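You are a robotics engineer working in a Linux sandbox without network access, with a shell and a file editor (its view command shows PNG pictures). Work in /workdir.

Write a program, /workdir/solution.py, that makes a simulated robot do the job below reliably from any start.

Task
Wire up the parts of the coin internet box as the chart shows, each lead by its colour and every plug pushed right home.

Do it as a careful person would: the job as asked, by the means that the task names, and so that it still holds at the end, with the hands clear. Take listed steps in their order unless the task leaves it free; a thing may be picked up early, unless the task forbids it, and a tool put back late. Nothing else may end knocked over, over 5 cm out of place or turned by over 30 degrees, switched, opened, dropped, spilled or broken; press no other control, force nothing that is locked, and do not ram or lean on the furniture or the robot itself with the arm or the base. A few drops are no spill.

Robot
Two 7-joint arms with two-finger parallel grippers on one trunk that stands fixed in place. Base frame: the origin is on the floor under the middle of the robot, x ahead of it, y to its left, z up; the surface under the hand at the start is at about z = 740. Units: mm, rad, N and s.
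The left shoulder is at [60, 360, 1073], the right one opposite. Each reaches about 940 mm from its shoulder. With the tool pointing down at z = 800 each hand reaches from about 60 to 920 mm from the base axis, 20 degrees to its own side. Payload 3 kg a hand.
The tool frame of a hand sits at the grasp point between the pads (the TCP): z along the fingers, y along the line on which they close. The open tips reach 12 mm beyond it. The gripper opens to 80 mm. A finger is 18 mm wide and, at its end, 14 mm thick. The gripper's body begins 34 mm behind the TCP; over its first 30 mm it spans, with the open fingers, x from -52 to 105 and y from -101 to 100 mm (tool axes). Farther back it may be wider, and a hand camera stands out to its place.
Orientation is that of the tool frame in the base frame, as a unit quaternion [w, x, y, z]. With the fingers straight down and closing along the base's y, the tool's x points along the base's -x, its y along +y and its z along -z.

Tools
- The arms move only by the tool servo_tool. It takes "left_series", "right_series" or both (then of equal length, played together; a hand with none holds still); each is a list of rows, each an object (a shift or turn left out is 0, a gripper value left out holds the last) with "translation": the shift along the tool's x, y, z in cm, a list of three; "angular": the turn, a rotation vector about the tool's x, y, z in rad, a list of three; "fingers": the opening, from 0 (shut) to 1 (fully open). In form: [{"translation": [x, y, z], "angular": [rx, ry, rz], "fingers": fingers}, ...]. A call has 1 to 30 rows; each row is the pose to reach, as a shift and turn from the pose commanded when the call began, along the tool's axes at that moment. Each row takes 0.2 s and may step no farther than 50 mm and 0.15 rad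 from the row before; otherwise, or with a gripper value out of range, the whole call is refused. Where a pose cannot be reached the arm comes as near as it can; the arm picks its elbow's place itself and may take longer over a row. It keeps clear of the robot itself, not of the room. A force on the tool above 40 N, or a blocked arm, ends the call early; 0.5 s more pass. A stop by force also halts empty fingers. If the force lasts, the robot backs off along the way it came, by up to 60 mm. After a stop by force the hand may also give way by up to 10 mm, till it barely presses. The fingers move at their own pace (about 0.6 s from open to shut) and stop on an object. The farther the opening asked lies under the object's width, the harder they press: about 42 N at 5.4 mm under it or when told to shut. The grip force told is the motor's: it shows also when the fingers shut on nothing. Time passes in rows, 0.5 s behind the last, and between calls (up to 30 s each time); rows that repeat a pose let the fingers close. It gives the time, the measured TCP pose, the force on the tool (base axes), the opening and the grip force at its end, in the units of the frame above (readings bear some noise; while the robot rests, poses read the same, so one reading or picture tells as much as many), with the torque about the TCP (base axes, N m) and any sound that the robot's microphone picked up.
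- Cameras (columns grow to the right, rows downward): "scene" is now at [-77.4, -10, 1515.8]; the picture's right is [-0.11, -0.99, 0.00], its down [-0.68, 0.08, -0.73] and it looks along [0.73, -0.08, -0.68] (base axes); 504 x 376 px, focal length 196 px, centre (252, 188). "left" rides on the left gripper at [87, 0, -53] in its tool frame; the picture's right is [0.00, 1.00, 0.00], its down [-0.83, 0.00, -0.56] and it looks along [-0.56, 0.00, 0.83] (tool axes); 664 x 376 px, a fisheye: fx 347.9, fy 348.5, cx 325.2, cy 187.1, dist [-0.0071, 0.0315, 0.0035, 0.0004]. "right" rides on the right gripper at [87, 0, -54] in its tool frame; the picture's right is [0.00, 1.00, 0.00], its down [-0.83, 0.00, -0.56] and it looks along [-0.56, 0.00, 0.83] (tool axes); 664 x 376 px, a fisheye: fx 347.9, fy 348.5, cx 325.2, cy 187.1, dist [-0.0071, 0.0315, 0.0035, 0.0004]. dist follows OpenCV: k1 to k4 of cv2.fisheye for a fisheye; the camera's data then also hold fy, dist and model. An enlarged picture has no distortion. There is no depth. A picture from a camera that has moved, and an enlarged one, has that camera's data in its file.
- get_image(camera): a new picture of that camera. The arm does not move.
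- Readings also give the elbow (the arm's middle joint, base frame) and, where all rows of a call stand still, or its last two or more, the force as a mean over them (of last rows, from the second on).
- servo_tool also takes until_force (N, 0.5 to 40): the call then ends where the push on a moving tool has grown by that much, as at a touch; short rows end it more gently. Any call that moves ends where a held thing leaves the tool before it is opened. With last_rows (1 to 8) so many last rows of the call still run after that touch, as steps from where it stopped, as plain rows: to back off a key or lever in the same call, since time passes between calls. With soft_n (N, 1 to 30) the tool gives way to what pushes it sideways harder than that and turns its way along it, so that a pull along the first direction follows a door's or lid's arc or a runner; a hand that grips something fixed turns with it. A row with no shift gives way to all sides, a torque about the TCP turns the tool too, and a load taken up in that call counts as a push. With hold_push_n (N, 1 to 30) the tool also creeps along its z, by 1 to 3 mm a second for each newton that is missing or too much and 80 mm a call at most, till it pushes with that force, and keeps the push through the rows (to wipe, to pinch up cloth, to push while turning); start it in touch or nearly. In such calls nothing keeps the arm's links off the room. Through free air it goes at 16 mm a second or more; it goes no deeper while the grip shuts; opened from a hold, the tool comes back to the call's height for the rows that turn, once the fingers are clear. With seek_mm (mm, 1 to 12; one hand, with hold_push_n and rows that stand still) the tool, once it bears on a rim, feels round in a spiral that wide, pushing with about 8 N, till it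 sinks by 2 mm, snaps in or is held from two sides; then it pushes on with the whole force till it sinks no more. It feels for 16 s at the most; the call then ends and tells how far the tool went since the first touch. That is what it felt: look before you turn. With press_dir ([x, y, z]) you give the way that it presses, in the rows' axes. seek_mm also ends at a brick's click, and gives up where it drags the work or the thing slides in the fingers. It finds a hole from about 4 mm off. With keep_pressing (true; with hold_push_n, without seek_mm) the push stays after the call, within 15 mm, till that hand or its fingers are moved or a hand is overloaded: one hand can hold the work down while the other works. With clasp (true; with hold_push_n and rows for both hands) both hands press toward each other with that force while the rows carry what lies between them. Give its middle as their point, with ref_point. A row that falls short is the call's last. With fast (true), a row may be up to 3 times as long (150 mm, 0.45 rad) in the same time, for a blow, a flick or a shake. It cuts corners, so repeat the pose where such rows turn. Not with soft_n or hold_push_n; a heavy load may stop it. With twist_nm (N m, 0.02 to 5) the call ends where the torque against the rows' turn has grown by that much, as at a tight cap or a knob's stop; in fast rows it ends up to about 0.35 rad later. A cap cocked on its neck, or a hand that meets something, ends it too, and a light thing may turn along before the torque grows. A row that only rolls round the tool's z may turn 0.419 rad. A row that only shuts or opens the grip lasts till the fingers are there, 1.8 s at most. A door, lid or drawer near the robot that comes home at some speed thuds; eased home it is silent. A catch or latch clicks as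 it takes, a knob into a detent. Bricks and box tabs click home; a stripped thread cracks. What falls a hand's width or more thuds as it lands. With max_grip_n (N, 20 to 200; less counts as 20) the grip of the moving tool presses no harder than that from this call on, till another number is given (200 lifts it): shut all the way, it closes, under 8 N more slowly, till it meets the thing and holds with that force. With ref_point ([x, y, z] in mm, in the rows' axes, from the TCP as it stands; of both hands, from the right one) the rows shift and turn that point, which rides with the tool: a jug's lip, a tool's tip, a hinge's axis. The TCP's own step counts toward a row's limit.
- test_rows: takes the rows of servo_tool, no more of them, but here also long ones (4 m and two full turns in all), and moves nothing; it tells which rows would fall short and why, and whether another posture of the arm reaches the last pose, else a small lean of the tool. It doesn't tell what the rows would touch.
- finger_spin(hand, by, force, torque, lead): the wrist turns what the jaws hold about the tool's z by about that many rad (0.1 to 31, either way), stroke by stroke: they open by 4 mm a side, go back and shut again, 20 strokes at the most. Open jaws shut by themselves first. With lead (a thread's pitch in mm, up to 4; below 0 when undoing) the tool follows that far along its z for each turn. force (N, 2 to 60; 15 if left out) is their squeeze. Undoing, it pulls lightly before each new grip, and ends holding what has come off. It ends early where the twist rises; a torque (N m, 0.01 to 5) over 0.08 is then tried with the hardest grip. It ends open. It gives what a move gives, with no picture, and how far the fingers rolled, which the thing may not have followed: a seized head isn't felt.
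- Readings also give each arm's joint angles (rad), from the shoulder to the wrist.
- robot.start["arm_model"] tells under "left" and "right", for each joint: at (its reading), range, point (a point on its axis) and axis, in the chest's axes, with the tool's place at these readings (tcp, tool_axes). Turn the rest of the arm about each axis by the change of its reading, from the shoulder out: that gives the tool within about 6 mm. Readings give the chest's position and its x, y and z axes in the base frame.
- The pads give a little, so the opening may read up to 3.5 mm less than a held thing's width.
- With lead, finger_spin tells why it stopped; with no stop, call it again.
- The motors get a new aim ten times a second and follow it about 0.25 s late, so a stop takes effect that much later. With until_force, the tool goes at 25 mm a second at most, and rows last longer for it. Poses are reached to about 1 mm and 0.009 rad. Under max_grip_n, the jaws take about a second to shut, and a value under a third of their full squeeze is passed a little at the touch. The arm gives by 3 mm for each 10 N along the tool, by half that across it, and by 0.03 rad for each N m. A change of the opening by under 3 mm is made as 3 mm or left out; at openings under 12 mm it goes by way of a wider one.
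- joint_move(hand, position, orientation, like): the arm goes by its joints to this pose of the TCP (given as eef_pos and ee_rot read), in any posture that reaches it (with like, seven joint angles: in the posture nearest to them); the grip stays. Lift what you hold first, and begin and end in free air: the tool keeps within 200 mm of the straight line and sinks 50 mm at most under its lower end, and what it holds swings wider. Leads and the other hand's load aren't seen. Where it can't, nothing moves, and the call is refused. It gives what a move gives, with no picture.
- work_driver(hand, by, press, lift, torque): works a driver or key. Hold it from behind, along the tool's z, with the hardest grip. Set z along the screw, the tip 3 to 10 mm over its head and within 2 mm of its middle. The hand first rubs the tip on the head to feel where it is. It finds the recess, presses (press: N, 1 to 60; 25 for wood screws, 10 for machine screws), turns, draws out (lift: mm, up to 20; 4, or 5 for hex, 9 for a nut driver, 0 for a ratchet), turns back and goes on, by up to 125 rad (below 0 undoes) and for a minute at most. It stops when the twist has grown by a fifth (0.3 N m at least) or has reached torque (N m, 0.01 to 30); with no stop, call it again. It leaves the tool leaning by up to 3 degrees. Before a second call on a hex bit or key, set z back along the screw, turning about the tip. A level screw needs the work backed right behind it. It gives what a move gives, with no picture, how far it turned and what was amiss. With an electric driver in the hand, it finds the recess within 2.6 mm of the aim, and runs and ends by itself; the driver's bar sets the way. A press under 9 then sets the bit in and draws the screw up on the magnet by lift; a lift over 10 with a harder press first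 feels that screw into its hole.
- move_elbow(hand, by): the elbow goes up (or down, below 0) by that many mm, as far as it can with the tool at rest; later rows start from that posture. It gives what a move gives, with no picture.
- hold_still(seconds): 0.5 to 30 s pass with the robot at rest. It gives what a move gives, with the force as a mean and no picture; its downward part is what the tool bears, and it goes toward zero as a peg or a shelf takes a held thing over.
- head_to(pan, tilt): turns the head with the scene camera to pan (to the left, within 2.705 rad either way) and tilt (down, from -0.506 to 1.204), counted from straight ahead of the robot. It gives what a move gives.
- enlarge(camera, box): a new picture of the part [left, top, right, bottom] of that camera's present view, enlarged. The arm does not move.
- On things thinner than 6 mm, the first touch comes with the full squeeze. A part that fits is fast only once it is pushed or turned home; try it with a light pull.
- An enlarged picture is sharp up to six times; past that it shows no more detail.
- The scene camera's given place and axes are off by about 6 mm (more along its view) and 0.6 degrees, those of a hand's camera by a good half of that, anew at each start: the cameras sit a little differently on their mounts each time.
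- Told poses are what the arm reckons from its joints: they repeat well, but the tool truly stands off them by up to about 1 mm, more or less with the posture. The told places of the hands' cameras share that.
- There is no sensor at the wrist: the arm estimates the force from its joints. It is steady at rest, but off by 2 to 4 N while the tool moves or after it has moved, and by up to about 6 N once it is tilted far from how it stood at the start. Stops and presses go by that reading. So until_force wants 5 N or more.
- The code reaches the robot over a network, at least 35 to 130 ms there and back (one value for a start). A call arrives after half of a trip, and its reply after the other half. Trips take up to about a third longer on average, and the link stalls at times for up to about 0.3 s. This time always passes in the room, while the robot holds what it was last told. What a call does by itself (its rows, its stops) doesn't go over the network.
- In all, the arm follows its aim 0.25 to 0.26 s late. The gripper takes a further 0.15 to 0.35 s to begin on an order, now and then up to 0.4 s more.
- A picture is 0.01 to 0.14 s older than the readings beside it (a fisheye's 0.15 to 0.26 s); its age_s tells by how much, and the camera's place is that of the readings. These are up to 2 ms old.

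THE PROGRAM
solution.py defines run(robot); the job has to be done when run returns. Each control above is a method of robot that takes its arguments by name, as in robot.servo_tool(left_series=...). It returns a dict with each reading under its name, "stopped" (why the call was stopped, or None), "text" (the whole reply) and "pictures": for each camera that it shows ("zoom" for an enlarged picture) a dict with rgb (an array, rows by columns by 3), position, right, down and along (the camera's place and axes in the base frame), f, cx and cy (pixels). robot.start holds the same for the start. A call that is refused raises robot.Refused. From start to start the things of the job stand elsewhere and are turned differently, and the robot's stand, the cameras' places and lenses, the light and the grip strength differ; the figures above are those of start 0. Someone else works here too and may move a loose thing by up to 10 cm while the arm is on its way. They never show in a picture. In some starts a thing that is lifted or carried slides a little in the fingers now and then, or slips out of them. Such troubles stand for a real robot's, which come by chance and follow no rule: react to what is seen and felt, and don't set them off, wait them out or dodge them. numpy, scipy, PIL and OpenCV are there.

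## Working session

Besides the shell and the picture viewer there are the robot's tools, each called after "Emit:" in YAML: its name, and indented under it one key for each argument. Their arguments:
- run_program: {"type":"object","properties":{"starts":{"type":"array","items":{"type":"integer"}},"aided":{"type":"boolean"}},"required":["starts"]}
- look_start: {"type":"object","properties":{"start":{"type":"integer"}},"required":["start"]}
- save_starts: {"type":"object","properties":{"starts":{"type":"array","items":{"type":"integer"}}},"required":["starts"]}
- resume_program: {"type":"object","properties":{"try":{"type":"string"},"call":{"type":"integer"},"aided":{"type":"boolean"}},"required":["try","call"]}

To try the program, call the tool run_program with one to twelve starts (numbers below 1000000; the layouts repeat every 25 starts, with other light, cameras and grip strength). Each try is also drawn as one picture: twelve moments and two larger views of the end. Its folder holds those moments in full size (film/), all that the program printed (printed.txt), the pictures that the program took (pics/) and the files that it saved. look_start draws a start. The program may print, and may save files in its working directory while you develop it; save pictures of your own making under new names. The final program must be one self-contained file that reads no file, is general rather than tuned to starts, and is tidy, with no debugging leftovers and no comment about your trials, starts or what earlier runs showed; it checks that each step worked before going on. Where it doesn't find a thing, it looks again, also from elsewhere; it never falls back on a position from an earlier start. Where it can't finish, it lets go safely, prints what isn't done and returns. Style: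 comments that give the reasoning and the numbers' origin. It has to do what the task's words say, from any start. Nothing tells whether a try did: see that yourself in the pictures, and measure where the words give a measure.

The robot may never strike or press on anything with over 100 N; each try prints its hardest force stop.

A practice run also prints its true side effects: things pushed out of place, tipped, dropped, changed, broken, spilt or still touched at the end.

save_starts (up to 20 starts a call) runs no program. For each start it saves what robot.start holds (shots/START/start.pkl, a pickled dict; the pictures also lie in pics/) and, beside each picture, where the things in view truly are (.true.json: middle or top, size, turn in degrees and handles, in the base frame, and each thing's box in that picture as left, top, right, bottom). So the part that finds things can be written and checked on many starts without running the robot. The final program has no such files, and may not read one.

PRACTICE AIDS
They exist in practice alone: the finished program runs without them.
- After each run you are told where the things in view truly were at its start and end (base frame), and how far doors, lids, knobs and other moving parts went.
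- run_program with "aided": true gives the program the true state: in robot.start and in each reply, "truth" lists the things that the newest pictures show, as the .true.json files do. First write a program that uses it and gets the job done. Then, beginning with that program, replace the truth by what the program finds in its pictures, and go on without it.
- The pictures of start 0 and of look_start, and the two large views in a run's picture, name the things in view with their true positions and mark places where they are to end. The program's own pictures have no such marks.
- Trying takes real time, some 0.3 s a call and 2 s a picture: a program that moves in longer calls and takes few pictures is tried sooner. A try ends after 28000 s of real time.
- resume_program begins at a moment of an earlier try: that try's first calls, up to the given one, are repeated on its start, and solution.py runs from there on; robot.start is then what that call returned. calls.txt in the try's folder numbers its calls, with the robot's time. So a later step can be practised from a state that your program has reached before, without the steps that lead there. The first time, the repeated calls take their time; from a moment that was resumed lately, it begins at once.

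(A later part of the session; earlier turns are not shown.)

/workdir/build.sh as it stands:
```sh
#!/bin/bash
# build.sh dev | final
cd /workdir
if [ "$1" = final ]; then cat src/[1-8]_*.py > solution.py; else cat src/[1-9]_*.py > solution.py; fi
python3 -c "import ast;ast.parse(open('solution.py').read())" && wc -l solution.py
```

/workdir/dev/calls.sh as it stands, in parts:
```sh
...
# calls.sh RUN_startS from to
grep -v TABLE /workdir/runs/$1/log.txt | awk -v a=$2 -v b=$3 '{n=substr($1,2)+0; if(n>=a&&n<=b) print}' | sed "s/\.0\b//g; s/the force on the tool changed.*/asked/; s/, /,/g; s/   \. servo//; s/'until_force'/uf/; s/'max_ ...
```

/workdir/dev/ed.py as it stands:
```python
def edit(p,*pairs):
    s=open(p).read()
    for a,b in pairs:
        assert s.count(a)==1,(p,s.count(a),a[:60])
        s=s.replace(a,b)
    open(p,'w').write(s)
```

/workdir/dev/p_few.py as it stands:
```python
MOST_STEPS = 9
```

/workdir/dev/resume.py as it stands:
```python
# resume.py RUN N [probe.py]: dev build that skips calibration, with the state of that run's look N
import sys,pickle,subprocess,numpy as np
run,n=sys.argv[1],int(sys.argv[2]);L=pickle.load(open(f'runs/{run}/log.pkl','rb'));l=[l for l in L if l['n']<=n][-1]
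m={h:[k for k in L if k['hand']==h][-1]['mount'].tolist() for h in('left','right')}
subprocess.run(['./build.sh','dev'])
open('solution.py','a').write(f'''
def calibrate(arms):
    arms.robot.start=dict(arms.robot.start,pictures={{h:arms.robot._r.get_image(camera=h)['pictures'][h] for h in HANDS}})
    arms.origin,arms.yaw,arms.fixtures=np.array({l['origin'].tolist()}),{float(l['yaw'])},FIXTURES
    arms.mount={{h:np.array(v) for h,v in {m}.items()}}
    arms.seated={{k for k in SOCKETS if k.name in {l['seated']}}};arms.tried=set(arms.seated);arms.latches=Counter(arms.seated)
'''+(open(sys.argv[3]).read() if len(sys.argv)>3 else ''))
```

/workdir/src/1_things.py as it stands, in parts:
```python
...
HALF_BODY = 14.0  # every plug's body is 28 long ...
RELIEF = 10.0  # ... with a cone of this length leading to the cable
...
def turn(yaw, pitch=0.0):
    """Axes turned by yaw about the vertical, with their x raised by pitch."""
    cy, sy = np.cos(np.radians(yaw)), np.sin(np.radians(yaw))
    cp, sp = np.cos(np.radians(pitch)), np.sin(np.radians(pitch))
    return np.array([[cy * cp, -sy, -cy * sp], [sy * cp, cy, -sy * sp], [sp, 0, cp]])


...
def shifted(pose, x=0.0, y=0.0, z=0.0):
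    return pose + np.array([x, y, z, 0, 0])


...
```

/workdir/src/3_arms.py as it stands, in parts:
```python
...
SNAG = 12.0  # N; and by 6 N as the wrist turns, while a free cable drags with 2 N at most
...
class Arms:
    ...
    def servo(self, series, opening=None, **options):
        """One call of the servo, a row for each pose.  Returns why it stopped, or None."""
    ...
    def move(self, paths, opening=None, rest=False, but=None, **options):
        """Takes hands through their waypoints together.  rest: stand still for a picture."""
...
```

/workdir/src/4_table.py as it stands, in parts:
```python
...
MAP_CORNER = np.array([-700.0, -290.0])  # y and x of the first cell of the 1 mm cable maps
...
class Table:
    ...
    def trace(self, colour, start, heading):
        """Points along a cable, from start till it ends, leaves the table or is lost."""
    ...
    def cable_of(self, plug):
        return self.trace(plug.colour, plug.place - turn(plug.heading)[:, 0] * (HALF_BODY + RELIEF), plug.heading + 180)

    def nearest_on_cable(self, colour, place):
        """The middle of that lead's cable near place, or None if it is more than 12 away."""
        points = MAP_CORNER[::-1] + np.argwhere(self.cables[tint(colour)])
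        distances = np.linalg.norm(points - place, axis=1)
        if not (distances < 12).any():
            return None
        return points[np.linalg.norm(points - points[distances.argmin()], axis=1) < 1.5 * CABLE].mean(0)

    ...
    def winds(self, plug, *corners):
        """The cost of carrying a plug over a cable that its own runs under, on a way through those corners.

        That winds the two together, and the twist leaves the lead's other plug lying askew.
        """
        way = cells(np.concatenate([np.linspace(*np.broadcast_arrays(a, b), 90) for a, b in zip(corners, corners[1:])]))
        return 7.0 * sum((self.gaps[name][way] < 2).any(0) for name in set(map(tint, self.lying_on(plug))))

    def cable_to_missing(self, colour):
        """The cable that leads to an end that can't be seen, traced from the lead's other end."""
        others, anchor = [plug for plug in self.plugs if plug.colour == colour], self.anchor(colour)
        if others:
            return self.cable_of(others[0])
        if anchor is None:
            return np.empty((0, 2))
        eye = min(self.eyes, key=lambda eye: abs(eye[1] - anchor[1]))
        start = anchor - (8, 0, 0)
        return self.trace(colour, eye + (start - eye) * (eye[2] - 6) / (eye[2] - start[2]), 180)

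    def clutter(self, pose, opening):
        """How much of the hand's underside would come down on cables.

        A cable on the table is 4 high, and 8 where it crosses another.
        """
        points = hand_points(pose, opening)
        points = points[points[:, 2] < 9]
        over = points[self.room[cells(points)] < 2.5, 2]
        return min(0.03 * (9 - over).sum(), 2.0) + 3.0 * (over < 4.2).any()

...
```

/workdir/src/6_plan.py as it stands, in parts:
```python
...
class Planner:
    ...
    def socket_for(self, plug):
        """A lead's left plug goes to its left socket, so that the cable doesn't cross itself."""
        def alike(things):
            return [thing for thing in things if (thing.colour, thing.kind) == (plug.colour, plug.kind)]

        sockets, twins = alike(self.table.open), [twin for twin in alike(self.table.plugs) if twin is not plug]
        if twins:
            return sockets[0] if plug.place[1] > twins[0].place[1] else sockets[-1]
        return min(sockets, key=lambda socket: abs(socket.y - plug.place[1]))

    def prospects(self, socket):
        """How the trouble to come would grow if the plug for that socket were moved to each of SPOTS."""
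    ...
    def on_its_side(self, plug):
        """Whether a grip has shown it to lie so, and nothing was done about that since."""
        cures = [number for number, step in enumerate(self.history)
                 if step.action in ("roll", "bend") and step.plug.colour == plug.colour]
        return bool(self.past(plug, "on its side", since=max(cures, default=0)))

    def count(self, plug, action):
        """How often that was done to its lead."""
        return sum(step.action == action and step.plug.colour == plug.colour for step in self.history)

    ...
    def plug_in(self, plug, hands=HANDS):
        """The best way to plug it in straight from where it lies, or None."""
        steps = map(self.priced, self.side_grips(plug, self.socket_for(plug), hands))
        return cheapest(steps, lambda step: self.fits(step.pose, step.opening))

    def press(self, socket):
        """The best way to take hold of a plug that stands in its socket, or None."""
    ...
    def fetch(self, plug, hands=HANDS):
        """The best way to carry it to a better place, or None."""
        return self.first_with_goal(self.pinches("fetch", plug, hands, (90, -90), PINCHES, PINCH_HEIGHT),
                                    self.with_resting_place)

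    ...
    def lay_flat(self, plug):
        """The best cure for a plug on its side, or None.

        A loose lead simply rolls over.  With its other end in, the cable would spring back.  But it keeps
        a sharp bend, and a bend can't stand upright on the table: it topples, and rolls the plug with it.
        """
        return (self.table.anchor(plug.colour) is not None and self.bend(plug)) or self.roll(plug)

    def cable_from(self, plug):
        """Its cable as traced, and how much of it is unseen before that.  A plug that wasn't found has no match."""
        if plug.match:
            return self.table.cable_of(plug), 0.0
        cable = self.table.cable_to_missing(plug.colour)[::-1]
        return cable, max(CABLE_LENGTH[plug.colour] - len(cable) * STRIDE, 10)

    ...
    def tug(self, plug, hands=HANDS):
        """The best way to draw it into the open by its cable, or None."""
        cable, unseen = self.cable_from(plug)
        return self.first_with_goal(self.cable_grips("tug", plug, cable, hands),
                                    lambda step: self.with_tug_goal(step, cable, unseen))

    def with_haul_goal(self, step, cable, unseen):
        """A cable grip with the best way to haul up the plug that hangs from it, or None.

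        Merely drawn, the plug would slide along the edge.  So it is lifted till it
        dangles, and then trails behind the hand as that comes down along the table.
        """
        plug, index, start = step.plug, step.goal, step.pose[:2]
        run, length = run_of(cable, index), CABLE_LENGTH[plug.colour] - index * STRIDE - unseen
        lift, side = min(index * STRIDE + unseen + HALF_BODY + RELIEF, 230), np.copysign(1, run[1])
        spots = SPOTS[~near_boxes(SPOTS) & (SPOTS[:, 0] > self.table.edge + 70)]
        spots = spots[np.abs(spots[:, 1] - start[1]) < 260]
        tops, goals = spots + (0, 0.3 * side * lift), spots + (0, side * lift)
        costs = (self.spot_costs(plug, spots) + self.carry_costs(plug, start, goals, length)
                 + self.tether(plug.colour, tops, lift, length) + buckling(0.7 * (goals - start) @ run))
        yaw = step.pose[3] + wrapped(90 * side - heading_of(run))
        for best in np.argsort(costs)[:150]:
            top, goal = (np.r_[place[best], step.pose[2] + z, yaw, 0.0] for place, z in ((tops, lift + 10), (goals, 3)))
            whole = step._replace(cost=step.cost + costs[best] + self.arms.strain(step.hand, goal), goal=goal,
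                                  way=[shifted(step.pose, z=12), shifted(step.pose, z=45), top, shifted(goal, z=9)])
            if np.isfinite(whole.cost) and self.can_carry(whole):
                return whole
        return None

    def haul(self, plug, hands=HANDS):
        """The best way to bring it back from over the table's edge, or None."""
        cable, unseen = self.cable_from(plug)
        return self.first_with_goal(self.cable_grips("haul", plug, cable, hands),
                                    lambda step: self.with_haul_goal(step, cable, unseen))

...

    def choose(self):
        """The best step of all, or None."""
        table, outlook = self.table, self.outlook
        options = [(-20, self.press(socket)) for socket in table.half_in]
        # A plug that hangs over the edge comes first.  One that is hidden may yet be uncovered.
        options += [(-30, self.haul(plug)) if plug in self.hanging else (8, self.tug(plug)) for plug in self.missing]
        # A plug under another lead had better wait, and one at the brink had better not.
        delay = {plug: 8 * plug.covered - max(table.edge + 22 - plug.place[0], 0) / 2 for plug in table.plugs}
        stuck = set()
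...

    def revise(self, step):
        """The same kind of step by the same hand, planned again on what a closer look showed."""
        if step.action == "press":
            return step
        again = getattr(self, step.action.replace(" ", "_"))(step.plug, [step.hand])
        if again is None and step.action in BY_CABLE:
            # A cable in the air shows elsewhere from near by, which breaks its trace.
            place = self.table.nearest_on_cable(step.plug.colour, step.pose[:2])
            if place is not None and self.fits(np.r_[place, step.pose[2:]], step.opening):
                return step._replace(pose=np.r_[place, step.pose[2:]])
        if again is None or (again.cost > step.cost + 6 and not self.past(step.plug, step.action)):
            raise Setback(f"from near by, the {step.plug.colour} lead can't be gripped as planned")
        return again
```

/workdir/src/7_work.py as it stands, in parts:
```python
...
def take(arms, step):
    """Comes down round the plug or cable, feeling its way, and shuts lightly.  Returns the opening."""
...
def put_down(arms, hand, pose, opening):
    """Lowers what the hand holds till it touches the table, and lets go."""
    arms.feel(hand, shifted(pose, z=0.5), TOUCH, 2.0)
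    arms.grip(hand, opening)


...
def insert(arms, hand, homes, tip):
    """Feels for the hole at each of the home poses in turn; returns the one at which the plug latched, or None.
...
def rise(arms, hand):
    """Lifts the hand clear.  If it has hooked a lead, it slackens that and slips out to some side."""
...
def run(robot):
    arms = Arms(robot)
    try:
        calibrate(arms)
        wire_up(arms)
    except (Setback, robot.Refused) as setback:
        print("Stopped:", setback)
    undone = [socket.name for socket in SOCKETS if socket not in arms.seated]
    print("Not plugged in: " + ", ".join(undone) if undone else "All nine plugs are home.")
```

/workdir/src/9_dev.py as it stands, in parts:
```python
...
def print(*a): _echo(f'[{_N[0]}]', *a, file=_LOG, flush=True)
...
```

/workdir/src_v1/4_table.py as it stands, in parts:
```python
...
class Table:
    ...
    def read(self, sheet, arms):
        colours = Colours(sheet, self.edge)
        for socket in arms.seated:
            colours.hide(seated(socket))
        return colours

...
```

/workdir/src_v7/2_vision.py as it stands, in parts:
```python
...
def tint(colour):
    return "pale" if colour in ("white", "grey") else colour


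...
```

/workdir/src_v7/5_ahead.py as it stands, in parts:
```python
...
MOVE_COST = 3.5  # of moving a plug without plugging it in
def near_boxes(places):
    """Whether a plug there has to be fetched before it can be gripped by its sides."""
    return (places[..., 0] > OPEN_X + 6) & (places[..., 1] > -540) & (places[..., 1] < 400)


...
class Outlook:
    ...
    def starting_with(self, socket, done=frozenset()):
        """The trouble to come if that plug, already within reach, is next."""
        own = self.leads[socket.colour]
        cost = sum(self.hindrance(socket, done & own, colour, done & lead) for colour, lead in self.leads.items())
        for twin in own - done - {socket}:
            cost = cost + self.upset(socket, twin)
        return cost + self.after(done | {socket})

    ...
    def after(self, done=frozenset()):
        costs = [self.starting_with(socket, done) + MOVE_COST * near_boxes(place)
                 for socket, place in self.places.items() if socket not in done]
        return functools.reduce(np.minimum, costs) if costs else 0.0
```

View /workdir/dev/t.png

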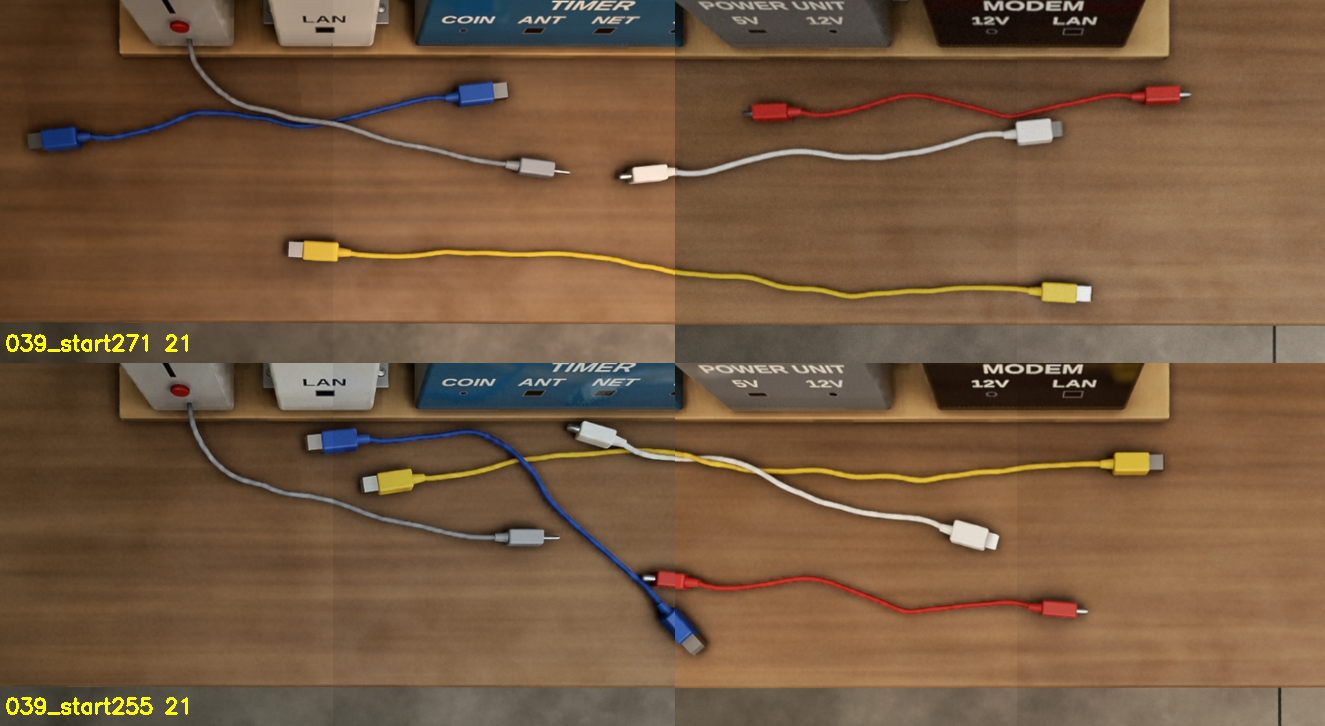

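```bash
cd /workdir; grep -n "def sort_out" -A22 src/2_vision.py; grep -n "^class Colours" -A48 src/2_vision.py; grep -n "CABLE_LENGTH =\|^RELIEF\|HALF_BODY.*=\|^CABLE\|def tint" -A1 src/1_things.py src/2_vision.py
```

```text
313:def sort_out(found, sockets):
314-    """The best set of plugs for those sockets, with no two in one place."""
315-    def worth(plug):
316-        # White is about 0.75 lighter than the wood (log ratio) and grey 0.55.
317-        lean = {"white": 1, "grey": -1}.get(plug.colour, 0)
318-        return plug.match + lean * np.clip(plug.light - 0.64, -0.1, 0.1)
319-
320-    def distinct(plugs):
321-        return all(np.linalg.norm(a.place - b.place) > 11 for a, b in itertools.combinations(plugs, 2))
322-
323-    plugs = []
324-    for shade in {tint(socket.colour) for socket in sockets}:
325-        choices = [[None] + [plug for plug in found if (plug.colour, plug.kind) == (socket.colour, socket.kind)
326-                             and plug.match > 0.5]
327-                   for socket in sockets if tint(socket.colour) == shade]
328-        sets = ([plug for plug in choice if plug] for choice in itertools.product(*choices))
329-        plugs += max(filter(distinct, sets), key=lambda chosen: sum(map(worth, chosen)))
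330-    return plugs
331-
332-
151:class Colours:
152-    """What each pixel of a sheet on the table's level shows.
153-
154-    Colours are taken as log ratios to the wood around them, which takes out
155-    the light, the shadows and the camera's colour cast.  The thresholds lie
156-    about halfway between the wood and each lead.  share[name] runs from 0 to 1;
157-    "pale" stands for white and grey alike.
158-    """
159-
160-    def __init__(self, sheet, edge):
161-        self.sheet = sheet
162-        x = sheet.points[..., 0]
163-        self.table = sheet.seen & (x < BOARD_X - 2) & (x > edge + 2)
164-        wood = np.where(self.table[..., None], sheet.rgb, np.median(sheet.rgb[self.table], 0))
165-        coarse = cv2.resize(wood, None, fx=sheet.step / 3, fy=sheet.step / 3, interpolation=cv2.INTER_AREA)
166-        wood = cv2.resize(cv2.medianBlur(coarse.astype(np.uint8), 27), x.shape[::-1]).astype(np.float32)
167-        ratio = np.log(cv2.GaussianBlur(sheet.rgb, (0, 0), 0.7) + 8) - np.log(wood + 8)
168-        self.light = ratio.mean(2)
169-        reddish, yellowish = ratio[..., 0] - ratio[..., 1], ratio[..., 1] - ratio[..., 2]
170-        self.cool = -0.62 * reddish - 0.78 * yellowish
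171-
172-        def over(value, threshold):
173-            return np.clip((value - threshold) / 0.16 + 0.5, 0, 1)
174-
175-        self.valid = sheet.seen & (x < 2)  # farther on, the boxes hide the table
176-        blue = over(self.cool - 0.5 * self.light, 0.55)
177-        self.neutral = over(self.cool, 0.2) * (1 - blue) * (x > edge + 2)  # the floor is neutral too
178-        self.share = {
179-            "blue": blue * self.valid,
180-            "red": over(reddish - 0.3 * yellowish, 0.3) * self.valid,
181-            "yellow": over(yellowish - reddish + 0.3 * self.light, 0.28) * (self.light > -0.35) * self.valid,
182-            "pale": self.neutral * over(self.light, -0.35) * self.valid,
183-        }
184-        self.filled = np.clip(sum(self.share.values()), 0, 1)
185-
186-    def hide(self, plug):
187-        """Takes a plug that is already in its socket out of the picture."""
188-        parts = [part * 1.15 for part in plug_shape(plug.kind)]
189-        covered = silhouette(self.sheet, parts, plug.place, turn(plug.heading), self.valid.shape) > 0
190-        self.valid &= ~covered
191-        for share in (self.filled, *self.share.values()):
192-            share[covered] = 0
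193-
194-
195-def tint(colour):
196-    return "pale" if colour in ("white", "grey") else colour
197-
198-
199-def plug_shape(kind):
src/1_things.py:42:HALF_BODY = 14.0  # every plug's body is 28 long ...
src/1_things.py:43:RELIEF = 10.0  # ... with a cone of this length leading to the cable
src/1_things.py:44:CABLE = 4.0  # the cables' diameter
src/1_things.py-45-
--
src/1_things.py:62:CABLE_LENGTH = {"grey": 290, "blue": 290, "yellow": 550, "white": 270, "red": 270}
src/1_things.py-63-LOOP_DEPTH = {"grey": 80, "blue": 142, "yellow": 195, "white": 145, "red": 140}  # with both ends in
--
src/2_vision.py:195:def tint(colour):
src/2_vision.py-196-    return "pale" if colour in ("white", "grey") else colour
```

```bash
cd /workdir; cp -r src src_v8; cat > /tmp/e.py <<'EOF'
import sys; sys.path.insert(0,'dev')
from ed import edit
edit('src/2_vision.py',('''        return all(np.linalg.norm(a.place - b.place) > 11 for a, b in itertools.combinations(plugs, 2))
''','''        # A plug in the air shows at two places in two pictures, and matches poorly in at least one.
        return all(np.linalg.norm(a.place - b.place) > (45 if a.colour == b.colour and min(a.match, b.match) < 0.6
                                                        else 11) for a, b in itertools.combinations(plugs, 2))
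'''))
s=open('src/4_table.py').read()
a=s.index('    def cable_to_missing(self'); b=s.index('    def clutter(self')
edit('src/4_table.py',(s[a:b],'''    def at_edge(self, colour):
        """The points at which that lead's cable lies on the table's very edge."""
        points = self.points_of(colour)
        return points[np.abs(points[:, 0] - self.edge - 5) < 2]

    def cable_to_missing(self, colour):
        """The cable that leads to an end that can't be seen, as far as it can be traced."""
        others, anchor = [plug for plug in self.plugs if plug.colour == colour], self.anchor(colour)
        cable = self.cable_of(others[0]) if others else np.empty((0, 2))
        if anchor is not None:  # there it is in the air, so it shows farther along the camera's view
            eye, start = min(self.eyes, key=lambda eye: abs(eye[1] - anchor[1])), anchor - (8, 0, 0)
            cable = self.trace(colour, eye + (start - eye) * (eye[2] - 6) / (eye[2] - start[2]), 180)
        if not (cable[-1:, 0] < self.edge + 35).any():  # if it was lost on the way, it may show again at the edge
            inward = [self.trace(colour, start, heading) for start in self.at_edge(colour)[::12] for heading in (-50, 50)]
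            return max([path[::-1] for path in inward if len(path) > 5] or [cable], key=len)
        return cable

'''),
('''    def nearest_on_cable(self, colour, place):
        """The middle of that lead's cable near place, or None if it is more than 12 away."""
        points = MAP_CORNER[::-1] + np.argwhere(self.cables[tint(colour)])
''','''    def points_of(self, colour):
        return MAP_CORNER[::-1] + np.argwhere(self.cables[tint(colour)])

    def nearest_on_cable(self, colour, place):
        """The middle of that lead's cable near place, or None if it is more than 12 away."""
        points = self.points_of(colour)
'''))
s=open('src/6_plan.py').read()
a=s.index('    def choose(self'); b=s.index('    def revise(self')
edit('src/6_plan.py',(s[a:b],'''    def brink(self, plug):
        """How urgent it is to get that plug away from the table's edge.  If it falls, a loose lead may follow."""
        over = max(self.table.edge + 22 - plug.place[0], 0)
        return 6 + over if over and self.table.anchor(plug.colour) is None else over / 2

    def peril(self, plug):
        """How urgent it is to plug it in.  A lead that is in at one end can no longer slide off the table."""
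        table, colour = self.table, plug.colour
        if table.anchor(colour) is not None:
            return self.brink(plug)
        return max(25 * any(twin.colour == colour for twin in self.hanging), 5 * len(table.at_edge(colour)[:1]),
                   *(self.brink(end) for end in table.plugs if end.colour == colour))

    def choose(self):
        """The best step of all, or None."""
        table, outlook = self.table, self.outlook
        options = [(-20, self.press(socket)) for socket in table.half_in]
        # A plug that hangs comes first, but the more cable hangs with it, the less sure is the haul.
        options += [(min(self.cable_from(plug)[1] / 10, 15) - 30, self.haul(plug)) for plug in self.hanging]
        # A plug that is hidden may yet be uncovered, and one under another lead had better wait.
        options += [(8, self.tug(plug)) for plug in self.missing if plug not in self.hanging]
        stuck = set()
        for plug in table.plugs:
            socket, step = self.socket_for(plug), None if self.on_its_side(plug) else self.plug_in(plug)
            trouble = outlook.starting_with(socket) - outlook.after()
            trouble += table.winds(plug, plug.place[:2], (-95, socket.y), (-30, socket.y))
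            options.append((trouble + 8 * plug.covered - self.peril(plug), step))
            if step is None or step.cost > 5:
                stuck.add(plug)

        def best():
            return min(((rank + step.cost, step) for rank, step in options if step),
                       key=lambda pair: pair[0], default=(np.inf, None))

        for plug in table.plugs:
            # A move that has to be made anyway is no loss; by the boxes, the outlook already counts it.
            # Every move of a lead makes the next one dearer, so that they come to an end.  And a lead
            # that is let go while its other end hangs may slide off the table.
            moves = sum(step.plug.colour == plug.colour and step.action != "plug in" for step in self.history)
            brink, wait = self.brink(plug), 8 * plug.covered
            rank = (MOVE_COST * (plug not in stuck or near_boxes(plug.place)) + moves / 2 - brink
                    + 20 * any(twin.colour == plug.colour for twin in self.hanging))
            if rank + self.prospects(self.socket_for(plug)).min() < best()[0] - 1:
                step = self.lay_flat(plug) if self.on_its_side(plug) else self.fetch(plug)
                if step and (plug in stuck or step.cost + wait < brink - 1):  # unless it has to be, only for a gain
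                    options.append((rank + wait, step))
                if plug in stuck or brink > 6:
                    options.append((rank + (6 if self.on_its_side(plug) else 1.5), self.tug(plug)))
        return best()[1]

'''),
('''        return min(sockets, key=lambda socket: abs(socket.y - plug.place[1]))
''','''        ahead = plug.place + 80 * turn(plug.heading)[:, 0]  # its unseen twin is more likely behind it
        return min(sockets, key=lambda socket: abs(socket.y - ahead[1]))
'''),
('+ HALF_BODY + RELIEF, 230), np.copysign','+ HALF_BODY + RELIEF, 300), np.copysign'))
EOF
python3 /tmp/e.py; ./build.sh dev; awk 'length>120{print FILENAME": "FNR}' src/[1-8]*.py; python3 dev/replay.py 039s255:132 039s255:150 039s255:211 039s255:238 039s255:261 039s271:213 039s271:243 039s271:266 039s271:284 039s271:314 039s274:26 019s155:293 019s155:496 2>&1 | cut -c1-190
```

```text
2121 solution.py
src/4_table.py: 191
039s255:132 fetch blue left [-119, -48] c0.9 [-119, -47, 23, 25, 25] o64 [-129, -23, 23, 36, 25] 7s out 10.0
039s255:150 plug in white right [-99, -355] c2.1 [-100, -346, 20, -76, 31] o39 POWER UNIT 5V 5s out 10.1
039s255:211 fetch yellow left [-208, 67] c5.6 [-209, 66, 24, 52, 29] o64 [-177, 36, 24, -3, 29] 4s out 9.8
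039s255:238 fetch yellow left [-208, 68] c5.8 [-209, 67, 23, 52, 25] o64 [-160, 36, 23, -3, 25] 4s out 9.8
039s255:261 plug in yellow right [-118, -330] c0.5 [-118, -326, 17, -88, 25] o31 MODEM LAN 2s out 8.5
039s271:213 plug in yellow right [-161, 184] c0.0 [-161, 181, 17, 88, 25] o31 TIMER NET 3s out 26.1
039s271:243 haul blue right [-216, -154] c2.6 [-202, -115, 13, 60, 0] o24 [-144, -238, 16, 90, 0] 2s out 20.5
039s271:266 plug in blue left [-93, 92] c9.0 [-99, 84, 18, 52, 31] o31 ANTENNA LAN 1s out 20.5
039s271:284 haul blue right [-221, -55] c2.0 [-203, -57, 13, 172, 0] o24 [-144, -110, 16, 90, 0] 1s out 4.3
039s271:314 plug in blue left [-180, -70] c0.0 [-184, -69, 17, -26, 25] o31 TIMER ANT 1s out 4.3
039s274:26 haul blue left [-219, 21] c0.8 [-215, 26, 13, -132, 0] o24 [-144, -8, 16, -90, 0] 4s out 19.9
019s155:293 haul white right [-218, -368] c-4.3 [-218, -368, 13, 35, 0] o24 [-144, -182, 16, 90, 0] 3s out 22.2
019s155:496 haul white right [-215, -165] c-11.9 [-211, -154, 13, 65, 0] o24 [-144, -158, 16, 90, 0] 1s out 17.0
```

```bash
cd /workdir; python3 - <<'EOF'
import sys; sys.path.insert(0,'dev')
from ed import edit
edit('src/4_table.py',('''            inward = [self.trace(colour, start, heading) for start in self.at_edge(colour)[::12] for heading in (-50, 50)]
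''','''            inward = [self.trace(colour, start, angle) for start in self.at_edge(colour)[::12] for angle in (-50, 50)]
'''))
import re,glob,numpy as np
for f in sorted(glob.glob('runs/0[123][039]_start*/log.txt')+glob.glob('runs/018*/log.txt'),key=lambda f:(int(re.search(r'start(\d+)',f)[1])%25,f)):
    if f[5:8] not in('019','020','023','039'): continue
    T=open(f).read();S=re.findall(r'STEP (plug in|\w+) (\w+) \w+ (\[.*?\]) \S+ pose (\[.*?\]) o \d+ c (\S+) (.*)',T)
    L=[f"{a[0]}{c[0]}{np.linalg.norm(np.array(eval(g)[:2])-eval(po)[:2]):.0f}" for a,c,p,po,cost,g in S if a in('fetch','tug') and np.linalg.norm(np.array(eval(g)[:2])-eval(po)[:2])>170]
    s=int(re.search(r'start(\d+)',f)[1]);print(s%25,s,len(S),'sb',T.count('Setback'),'' if 'All nine' in T else 'FAIL',' '.join(L))
EOF
```

```text
0 150 15 sb 0  fw245
0 250 15 sb 0  
1 151 40 sb 39 FAIL ty259 ty246 ty243 ty244 ty218 ty242 ty170 ty230 ty221 ty175
1 226 11 sb 0  
2 152 16 sb 2  fr177
3 153 16 sb 0  fw266
3 253 15 sb 1  fw266
4 154 50 sb 33 FAIL ty171 ty237 ty190 ty242 ty230 ty244 ty243 ty208 ty181 ty225 ty219 ty201 ty258 ty227 ty244 ty244 ty171 ty258 ty248 ty171 ty256 ty259 ty219 ty245 ty218
4 229 16 sb 0  
5 155 33 sb 7  fb189
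5 230 29 sb 1  fb174
5 255 15 sb 2 FAIL fb179
6 156 15 sb 0  
7 157 12 sb 0  
8 158 13 sb 0  
8 258 14 sb 0  
9 159 14 sb 7 FAIL 
9 184 16 sb 1  
9 234 18 sb 2  
10 160 13 sb 0  
11 161 24 sb 2  fr199 fy216
11 236 23 sb 3  fr199 fy230
11 261 27 sb 4  fr199 fy229
12 162 17 sb 5  fw176 fw194
12 237 49 sb 17 FAIL fw177
12 262 13 sb 0  fw176
13 163 14 sb 0  fw300
13 238 14 sb 0  fw314
14 164 16 sb 0  
15 165 19 sb 3  fy202
16 166 24 sb 2  
16 241 24 sb 7  fw254 tw186 tw234
16 266 16 sb 3  fw304
17 167 14 sb 0  fy175 fw264
17 242 16 sb 0  
17 267 16 sb 0  fw275
18 168 16 sb 1  fb195 fr212
19 169 16 sb 0  
21 171 18 sb 2  fb340 fw267 tw182 fb217
21 246 15 sb 0  fb340
21 271 16 sb 0 FAIL fb329 ty244
22 272 19 sb 3  
23 173 15 sb 0  
23 248 14 sb 0  
23 273 15 sb 1  
24 174 16 sb 2  
24 249 16 sb 2  
24 274 18 sb 3  fw275
```

```bash
cd /workdir; echo 'MOST_STEPS = 14' > dev/p_few.py; python3 dev/resume.py 039_start255 261 dev/p_few.py
```

```text
2121 solution.py
```

Emit:
resume_program:
  try: "039_start255"
  call: 261

```text
start 255: the program ran to its end; ended at 807 s after 130 calls; force stops 0; side effects: piso white lead a on the floor; piso white lead b on the floor; picture: runs/040_start255/film.png
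truly, at the start (base frame, mm): blue lead middle [727.0, 55.0, 744.0]; blue plug middle [767.0, 206.0, 746.0], turned 6.0 degrees; blue plug middle [619.0, -68.0, 746.0], turned 132.0 degrees; yellow lead middle [748.0, -134.0, 743.0]; yellow plug middle [735.0, 162.0, 746.0], turned 8.0 degrees; yellow plug middle [750.0, -431.0, 746.0], turned -180.0 degrees; white lead middle [733.0, -150.0, 744.0]; white plug middle [772.0, 0.0, 747.0], turned -18.0 degrees; white plug middle [693.0, -300.0, 746.0], turned 164.0 degrees; red lead middle [645.0, -216.0, 743.0]; red plug middle [656.0, -61.0, 746.0], turned -5.0 degrees; red plug middle [633.0, -372.0, 746.0], turned 175.0 degrees; grey lead middle [725.0, 214.0, 746.0]; grey plug middle [690.0, 54.0, 746.0], turned 180.0 degrees
truly, at the end (base frame, mm): blue lead middle [695.0, 135.0, 763.0]; blue plug middle [777.0, 215.0, 783.0], turned -90.0 degrees; blue plug middle [777.0, 61.0, 783.0], turned -90.0 degrees; yellow lead middle [585.0, -355.0, 636.0]; yellow plug middle [543.0, -348.0, 366.0], turned 74.0 degrees; yellow plug middle [777.0, -380.0, 782.0], turned -90.0 degrees; white lead middle [568.0, -216.0, 7.0]; white plug middle [591.0, -74.0, 6.0], turned -77.0 degrees; white plug middle [646.0, -334.0, 8.0], turned -115.0 degrees; red lead middle [694.0, -268.0, 774.0]; red plug middle [776.0, -203.0, 783.0], turned -90.0 degrees; red plug middle [775.0, -320.0, 784.0], turned -90.0 degrees; grey lead middle [727.0, 224.0, 767.0]; grey plug middle [778.0, 113.0, 783.0], turned -90.0 degrees
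```

```bash
cd /workdir; cat > dev/story.sh <<'EOF'
#!/bin/bash
# story.sh RUN_startS [from] [to]: tables, steps, setbacks, thuds
grep -E 'STEP|Setback|PLANNED|TABLE|thud|Stopped|Traceback' /workdir/runs/$1/log.txt | sed 's/\.0\b//g; s/the force on the tool changed.*/asked/; s/; the commanded.*//; s/STEP //; s/, /,/g; s/ | .*//; s/|[01]\(\.[0-9]\)\?)/)/g; s/ \. servo.*o [0-9.]* //; s/ t [0-9].*//; s/TABLE /  /; s/ pose / /' | awk -v a=${2:-0} -v b=${3:-9999} '{n=substr($1,2)+0; if(n>=a&&n<=b) print}' | cut -c1-180
EOF
bash dev/story.sh 040_start255; python3 dev/resume.py 039_start271 314 dev/p_few.py
```

```text
[10]   b(-122,-20|-59) r(-160,-432|-72) wU(-116,-212|-77) w(-168,90|90) y(-118,-330|-88) MISSING
[13] plug in yellow right [-117,-330] -88 [-117,-326,17,-88,25] o 31 c 0.5 MODEM LAN
[20]   thud,thud,thud 
[41]   b(-122,-22|-57) r(-177,-465|-111) MISSING
[44] plug in blue left [-122,-20] -55 [-124,-17,17,-55,25] o 31 c 0 TIMER ANT
[71]   r(-177,-464|-115) MISSING
[74] plug in red right [-177,-464] -111 [-175,-460,17,-111,25] o 28 c 0.9 MODEM 12V
[107]    MISSING
[117]    MISSING
[127]    MISSING
2121 solution.py
```

Emit:
resume_program:
  try: "039_start271"
  call: 314

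```text
start 271: the program ran to its end; ended at 1067 s after 164 calls; force stops 0; side effects: none; picture: runs/041_start271/film.png
truly, at the start (base frame, mm): blue lead middle [735.0, 161.0, 743.0]; blue plug middle [717.0, 327.0, 746.0], turned 7.0 degrees; blue plug middle [754.0, -5.0, 746.0], turned -173.0 degrees; yellow lead middle [613.0, -177.0, 742.0]; yellow plug middle [628.0, 120.0, 746.0], turned -3.0 degrees; yellow plug middle [597.0, -474.0, 746.0], turned 177.0 degrees; white lead middle [708.0, -297.0, 743.0]; white plug middle [691.0, -142.0, 746.0], turned 6.0 degrees; white plug middle [725.0, -452.0, 746.0], turned -174.0 degrees; red lead middle [748.0, -398.0, 743.0]; red plug middle [740.0, -243.0, 746.0], turned 2.0 degrees; red plug middle [755.0, -554.0, 746.0], turned -178.0 degrees; grey lead middle [732.0, 106.0, 747.0]; grey plug middle [695.0, -55.0, 746.0], turned 173.0 degrees
truly, at the end (base frame, mm): blue lead middle [694.0, 34.0, 771.0]; blue plug middle [777.0, -39.0, 783.0], turned -90.0 degrees; blue plug middle [777.0, 115.0, 783.0], turned -90.0 degrees; yellow lead middle [656.0, -291.0, 766.0]; yellow plug middle [777.0, -92.0, 783.0], turned -88.0 degrees; yellow plug middle [777.0, -480.0, 783.0], turned -90.0 degrees; white lead middle [695.0, -190.0, 764.0]; white plug middle [775.0, -143.0, 782.0], turned -152.0 degrees; white plug middle [775.0, -247.0, 783.0], turned -91.0 degrees; red lead middle [695.0, -368.0, 768.0]; red plug middle [776.0, -303.0, 783.0], turned -90.0 degrees; red plug middle [775.0, -420.0, 782.0], turned -90.0 degrees; grey lead middle [729.0, 118.0, 756.0]; grey plug middle [778.0, 13.0, 783.0], turned -90.0 degrees
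```

```bash
cd /workdir; bash dev/story.sh 041_start271
```

```text
[10]   b(-181,-70|-26) y(-70,-420|-96) MISSING
[13] plug in blue left [-179,-69] -25 [-183,-67,17,-25,25] o 31 c 0 TIMER ANT
[19] Setback: the grip on the blue plug reads 12.2 mm
[32]   b(-180,-70|-27) y(-70,-420|-96) MISSING
[35] haul blue right [-219,-57] 0 [-218,-53,13,158,0] o 24 c 1.7 [-144,-110,16,90,0]
[50]   b(-148,-152|-88) b(-162,128|141) y(-70,-420|-96) 
[53] fetch yellow right [-70,-419] -95 [-70,-419,23,-5,25] o 64 c -3.5 [-120,-444,23,22,25]
[68]   b(-148,-151|-88) b(-162,129|141) y(-111,-442|-70) 
[71] plug in blue right [-162,128] 141 [-155,121,18,129,31] o 37 c 1.9 ANTENNA LAN
[94]   b(-161,-79|-88) y(-112,-438|-77) 
[97] tug blue left [-161,-79] -88 [-157,-25,13,-98,0] o 24 c -0 [-120,36,16,-121,0]
[112]   b(-108,-12|-56) y(-120,-424|-80) 
[115] plug in blue left [-107,-12] -52 [-109,-9,17,-64,25] o 37 c 0.5 TIMER ANT
[137]   y(-120,-424|-80) 
[140] plug in yellow right [-119,-422] -80 [-120,-419,17,-80,25] o 31 c 0 MODEM LAN
[162]    
```

```bash
cd /workdir
python3 - <<'EOF'
import sys; sys.path.insert(0,'dev')
from ed import edit
edit('src/6_plan.py',('''        """How urgent it is to plug it in.  A lead that is in at one end can no longer slide off the table."""
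        table, colour = self.table, plug.colour
        if table.anchor(colour) is not None:
''','''        """How urgent it is to plug it in.

        A short lead that is in at one end can't fall, nor hang beyond a haul's reach.  The long one still can.
        """
        table, colour = self.table, plug.colour
        if table.anchor(colour) is not None or colour == "yellow":
'''))
EOF
cat > dev/p_haul.py <<'EOF'
MOST_STEPS = 1
def relocate(arms, step):
    hand = step.hand; take(arms, step); print('way', [w.round().tolist() for w in step.way])
    def snap(n):
        r = arms.robot._r.enlarge(camera='scene', box=[130, 150, 370, 330])['pictures']['zoom']['rgb']
        cv2.imwrite(f'snap{n}.png', r[..., ::-1])
    snap(0)
    for n, way in enumerate((step.way[:2], [(step.way[1] + step.way[2]) / 2], step.way[2:3], [(step.way[2] + step.way[3]) / 2], step.way[3:])):
        arms.move({hand: way}, until_force=SNAG); snap(n + 1)
    put_down(arms, hand, step.goal, step.opening); snap(6)
    pose = arms.pose(hand); arms.move({hand: [shifted(pose, x=-3, z=14), np.r_[pose[0] - 10, pose[1], 80, pose[3:]]]}); snap(7)
    rise(arms, hand); snap(8)
EOF
python3 dev/resume.py 039_start255 261 dev/p_haul.py
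```

```text
2124 solution.py
```

Emit:
resume_program:
  try: "039_start255"
  call: 261

```text
start 255: the program ran to its end; ended at 646 s after 39 calls; force stops 0; side effects: piso yellow lead a on the floor; piso yellow lead b on the floor; piso white lead a on the floor; piso white lead b on the floor; picture: runs/042_start255/film.png
truly, at the start (base frame, mm): blue lead middle [727.0, 55.0, 744.0]; blue plug middle [767.0, 206.0, 746.0], turned 6.0 degrees; blue plug middle [619.0, -68.0, 746.0], turned 132.0 degrees; yellow lead middle [748.0, -134.0, 743.0]; yellow plug middle [735.0, 162.0, 746.0], turned 8.0 degrees; yellow plug middle [750.0, -431.0, 746.0], turned -180.0 degrees; white lead middle [733.0, -150.0, 744.0]; white plug middle [772.0, 0.0, 747.0], turned -18.0 degrees; white plug middle [693.0, -300.0, 746.0], turned 164.0 degrees; red lead middle [645.0, -216.0, 743.0]; red plug middle [656.0, -61.0, 746.0], turned -5.0 degrees; red plug middle [633.0, -372.0, 746.0], turned 175.0 degrees; grey lead middle [725.0, 214.0, 746.0]; grey plug middle [690.0, 54.0, 746.0], turned 180.0 degrees
truly, at the end (base frame, mm): blue lead middle [659.0, 148.0, 752.0]; blue plug middle [777.0, 215.0, 783.0], turned -90.0 degrees; blue plug middle [668.0, 13.0, 746.0], turned -149.0 degrees; yellow lead middle [459.0, -200.0, 5.0]; yellow plug middle [555.0, -430.0, 7.0], turned 40.0 degrees; yellow plug middle [208.0, -110.0, 7.0], turned -76.0 degrees; white lead middle [460.0, -236.0, 7.0]; white plug middle [538.0, -331.0, 7.0], turned 80.0 degrees; white plug middle [526.0, -142.0, 6.0], turned 104.0 degrees; red lead middle [655.0, -267.0, 756.0]; red plug middle [776.0, -203.0, 783.0], turned -90.0 degrees; red plug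 middle [630.0, -397.0, 746.0], turned -162.0 degrees; grey lead middle [727.0, 224.0, 767.0]; grey plug middle [778.0, 113.0, 783.0], turned -90.0 degrees
```

```bash
cd /workdir; d=$(ls -d runs/*_start255 | tail -1); echo $d; bash dev/story.sh $(basename $d); grep " way" $d/log.txt; python3 - <<EOF
import cv2,glob,numpy as np
F=sorted(glob.glob('$d/**/snap*.png',recursive=True));print(len(F))
I=[cv2.resize(cv2.imread(f),(600,450)) for f in F]
while len(I)%3: I.append(I[0]*0)
cv2.imwrite('dev/t.png',np.vstack([np.hstack(I[k:k+3]) for k in range(0,len(I),3)]))
EOF
```

```text
runs/042_start255
[10]   b(-122,-20|-59) r(-160,-432|-73) wU(-116,-212|-77) w(-168,90|90) y(-118,-330|-88) MISSING
[13] haul yellow left [-221,63] 0 [-219,62,13,-13,0] o 24 c 3.7 [-136,116,16,-90,0]
[27]   thud,thud,thud,thud 
[18] way [[-219.0, 62.0, 25.0, -13.0, 0.0], [-219.0, 62.0, 58.0, -13.0, 0.0], [-136.0, 228.0, 183.0, -90.0, 0.0], [-136.0, 116.0, 25.0, -90.0, 0.0]]
9
```

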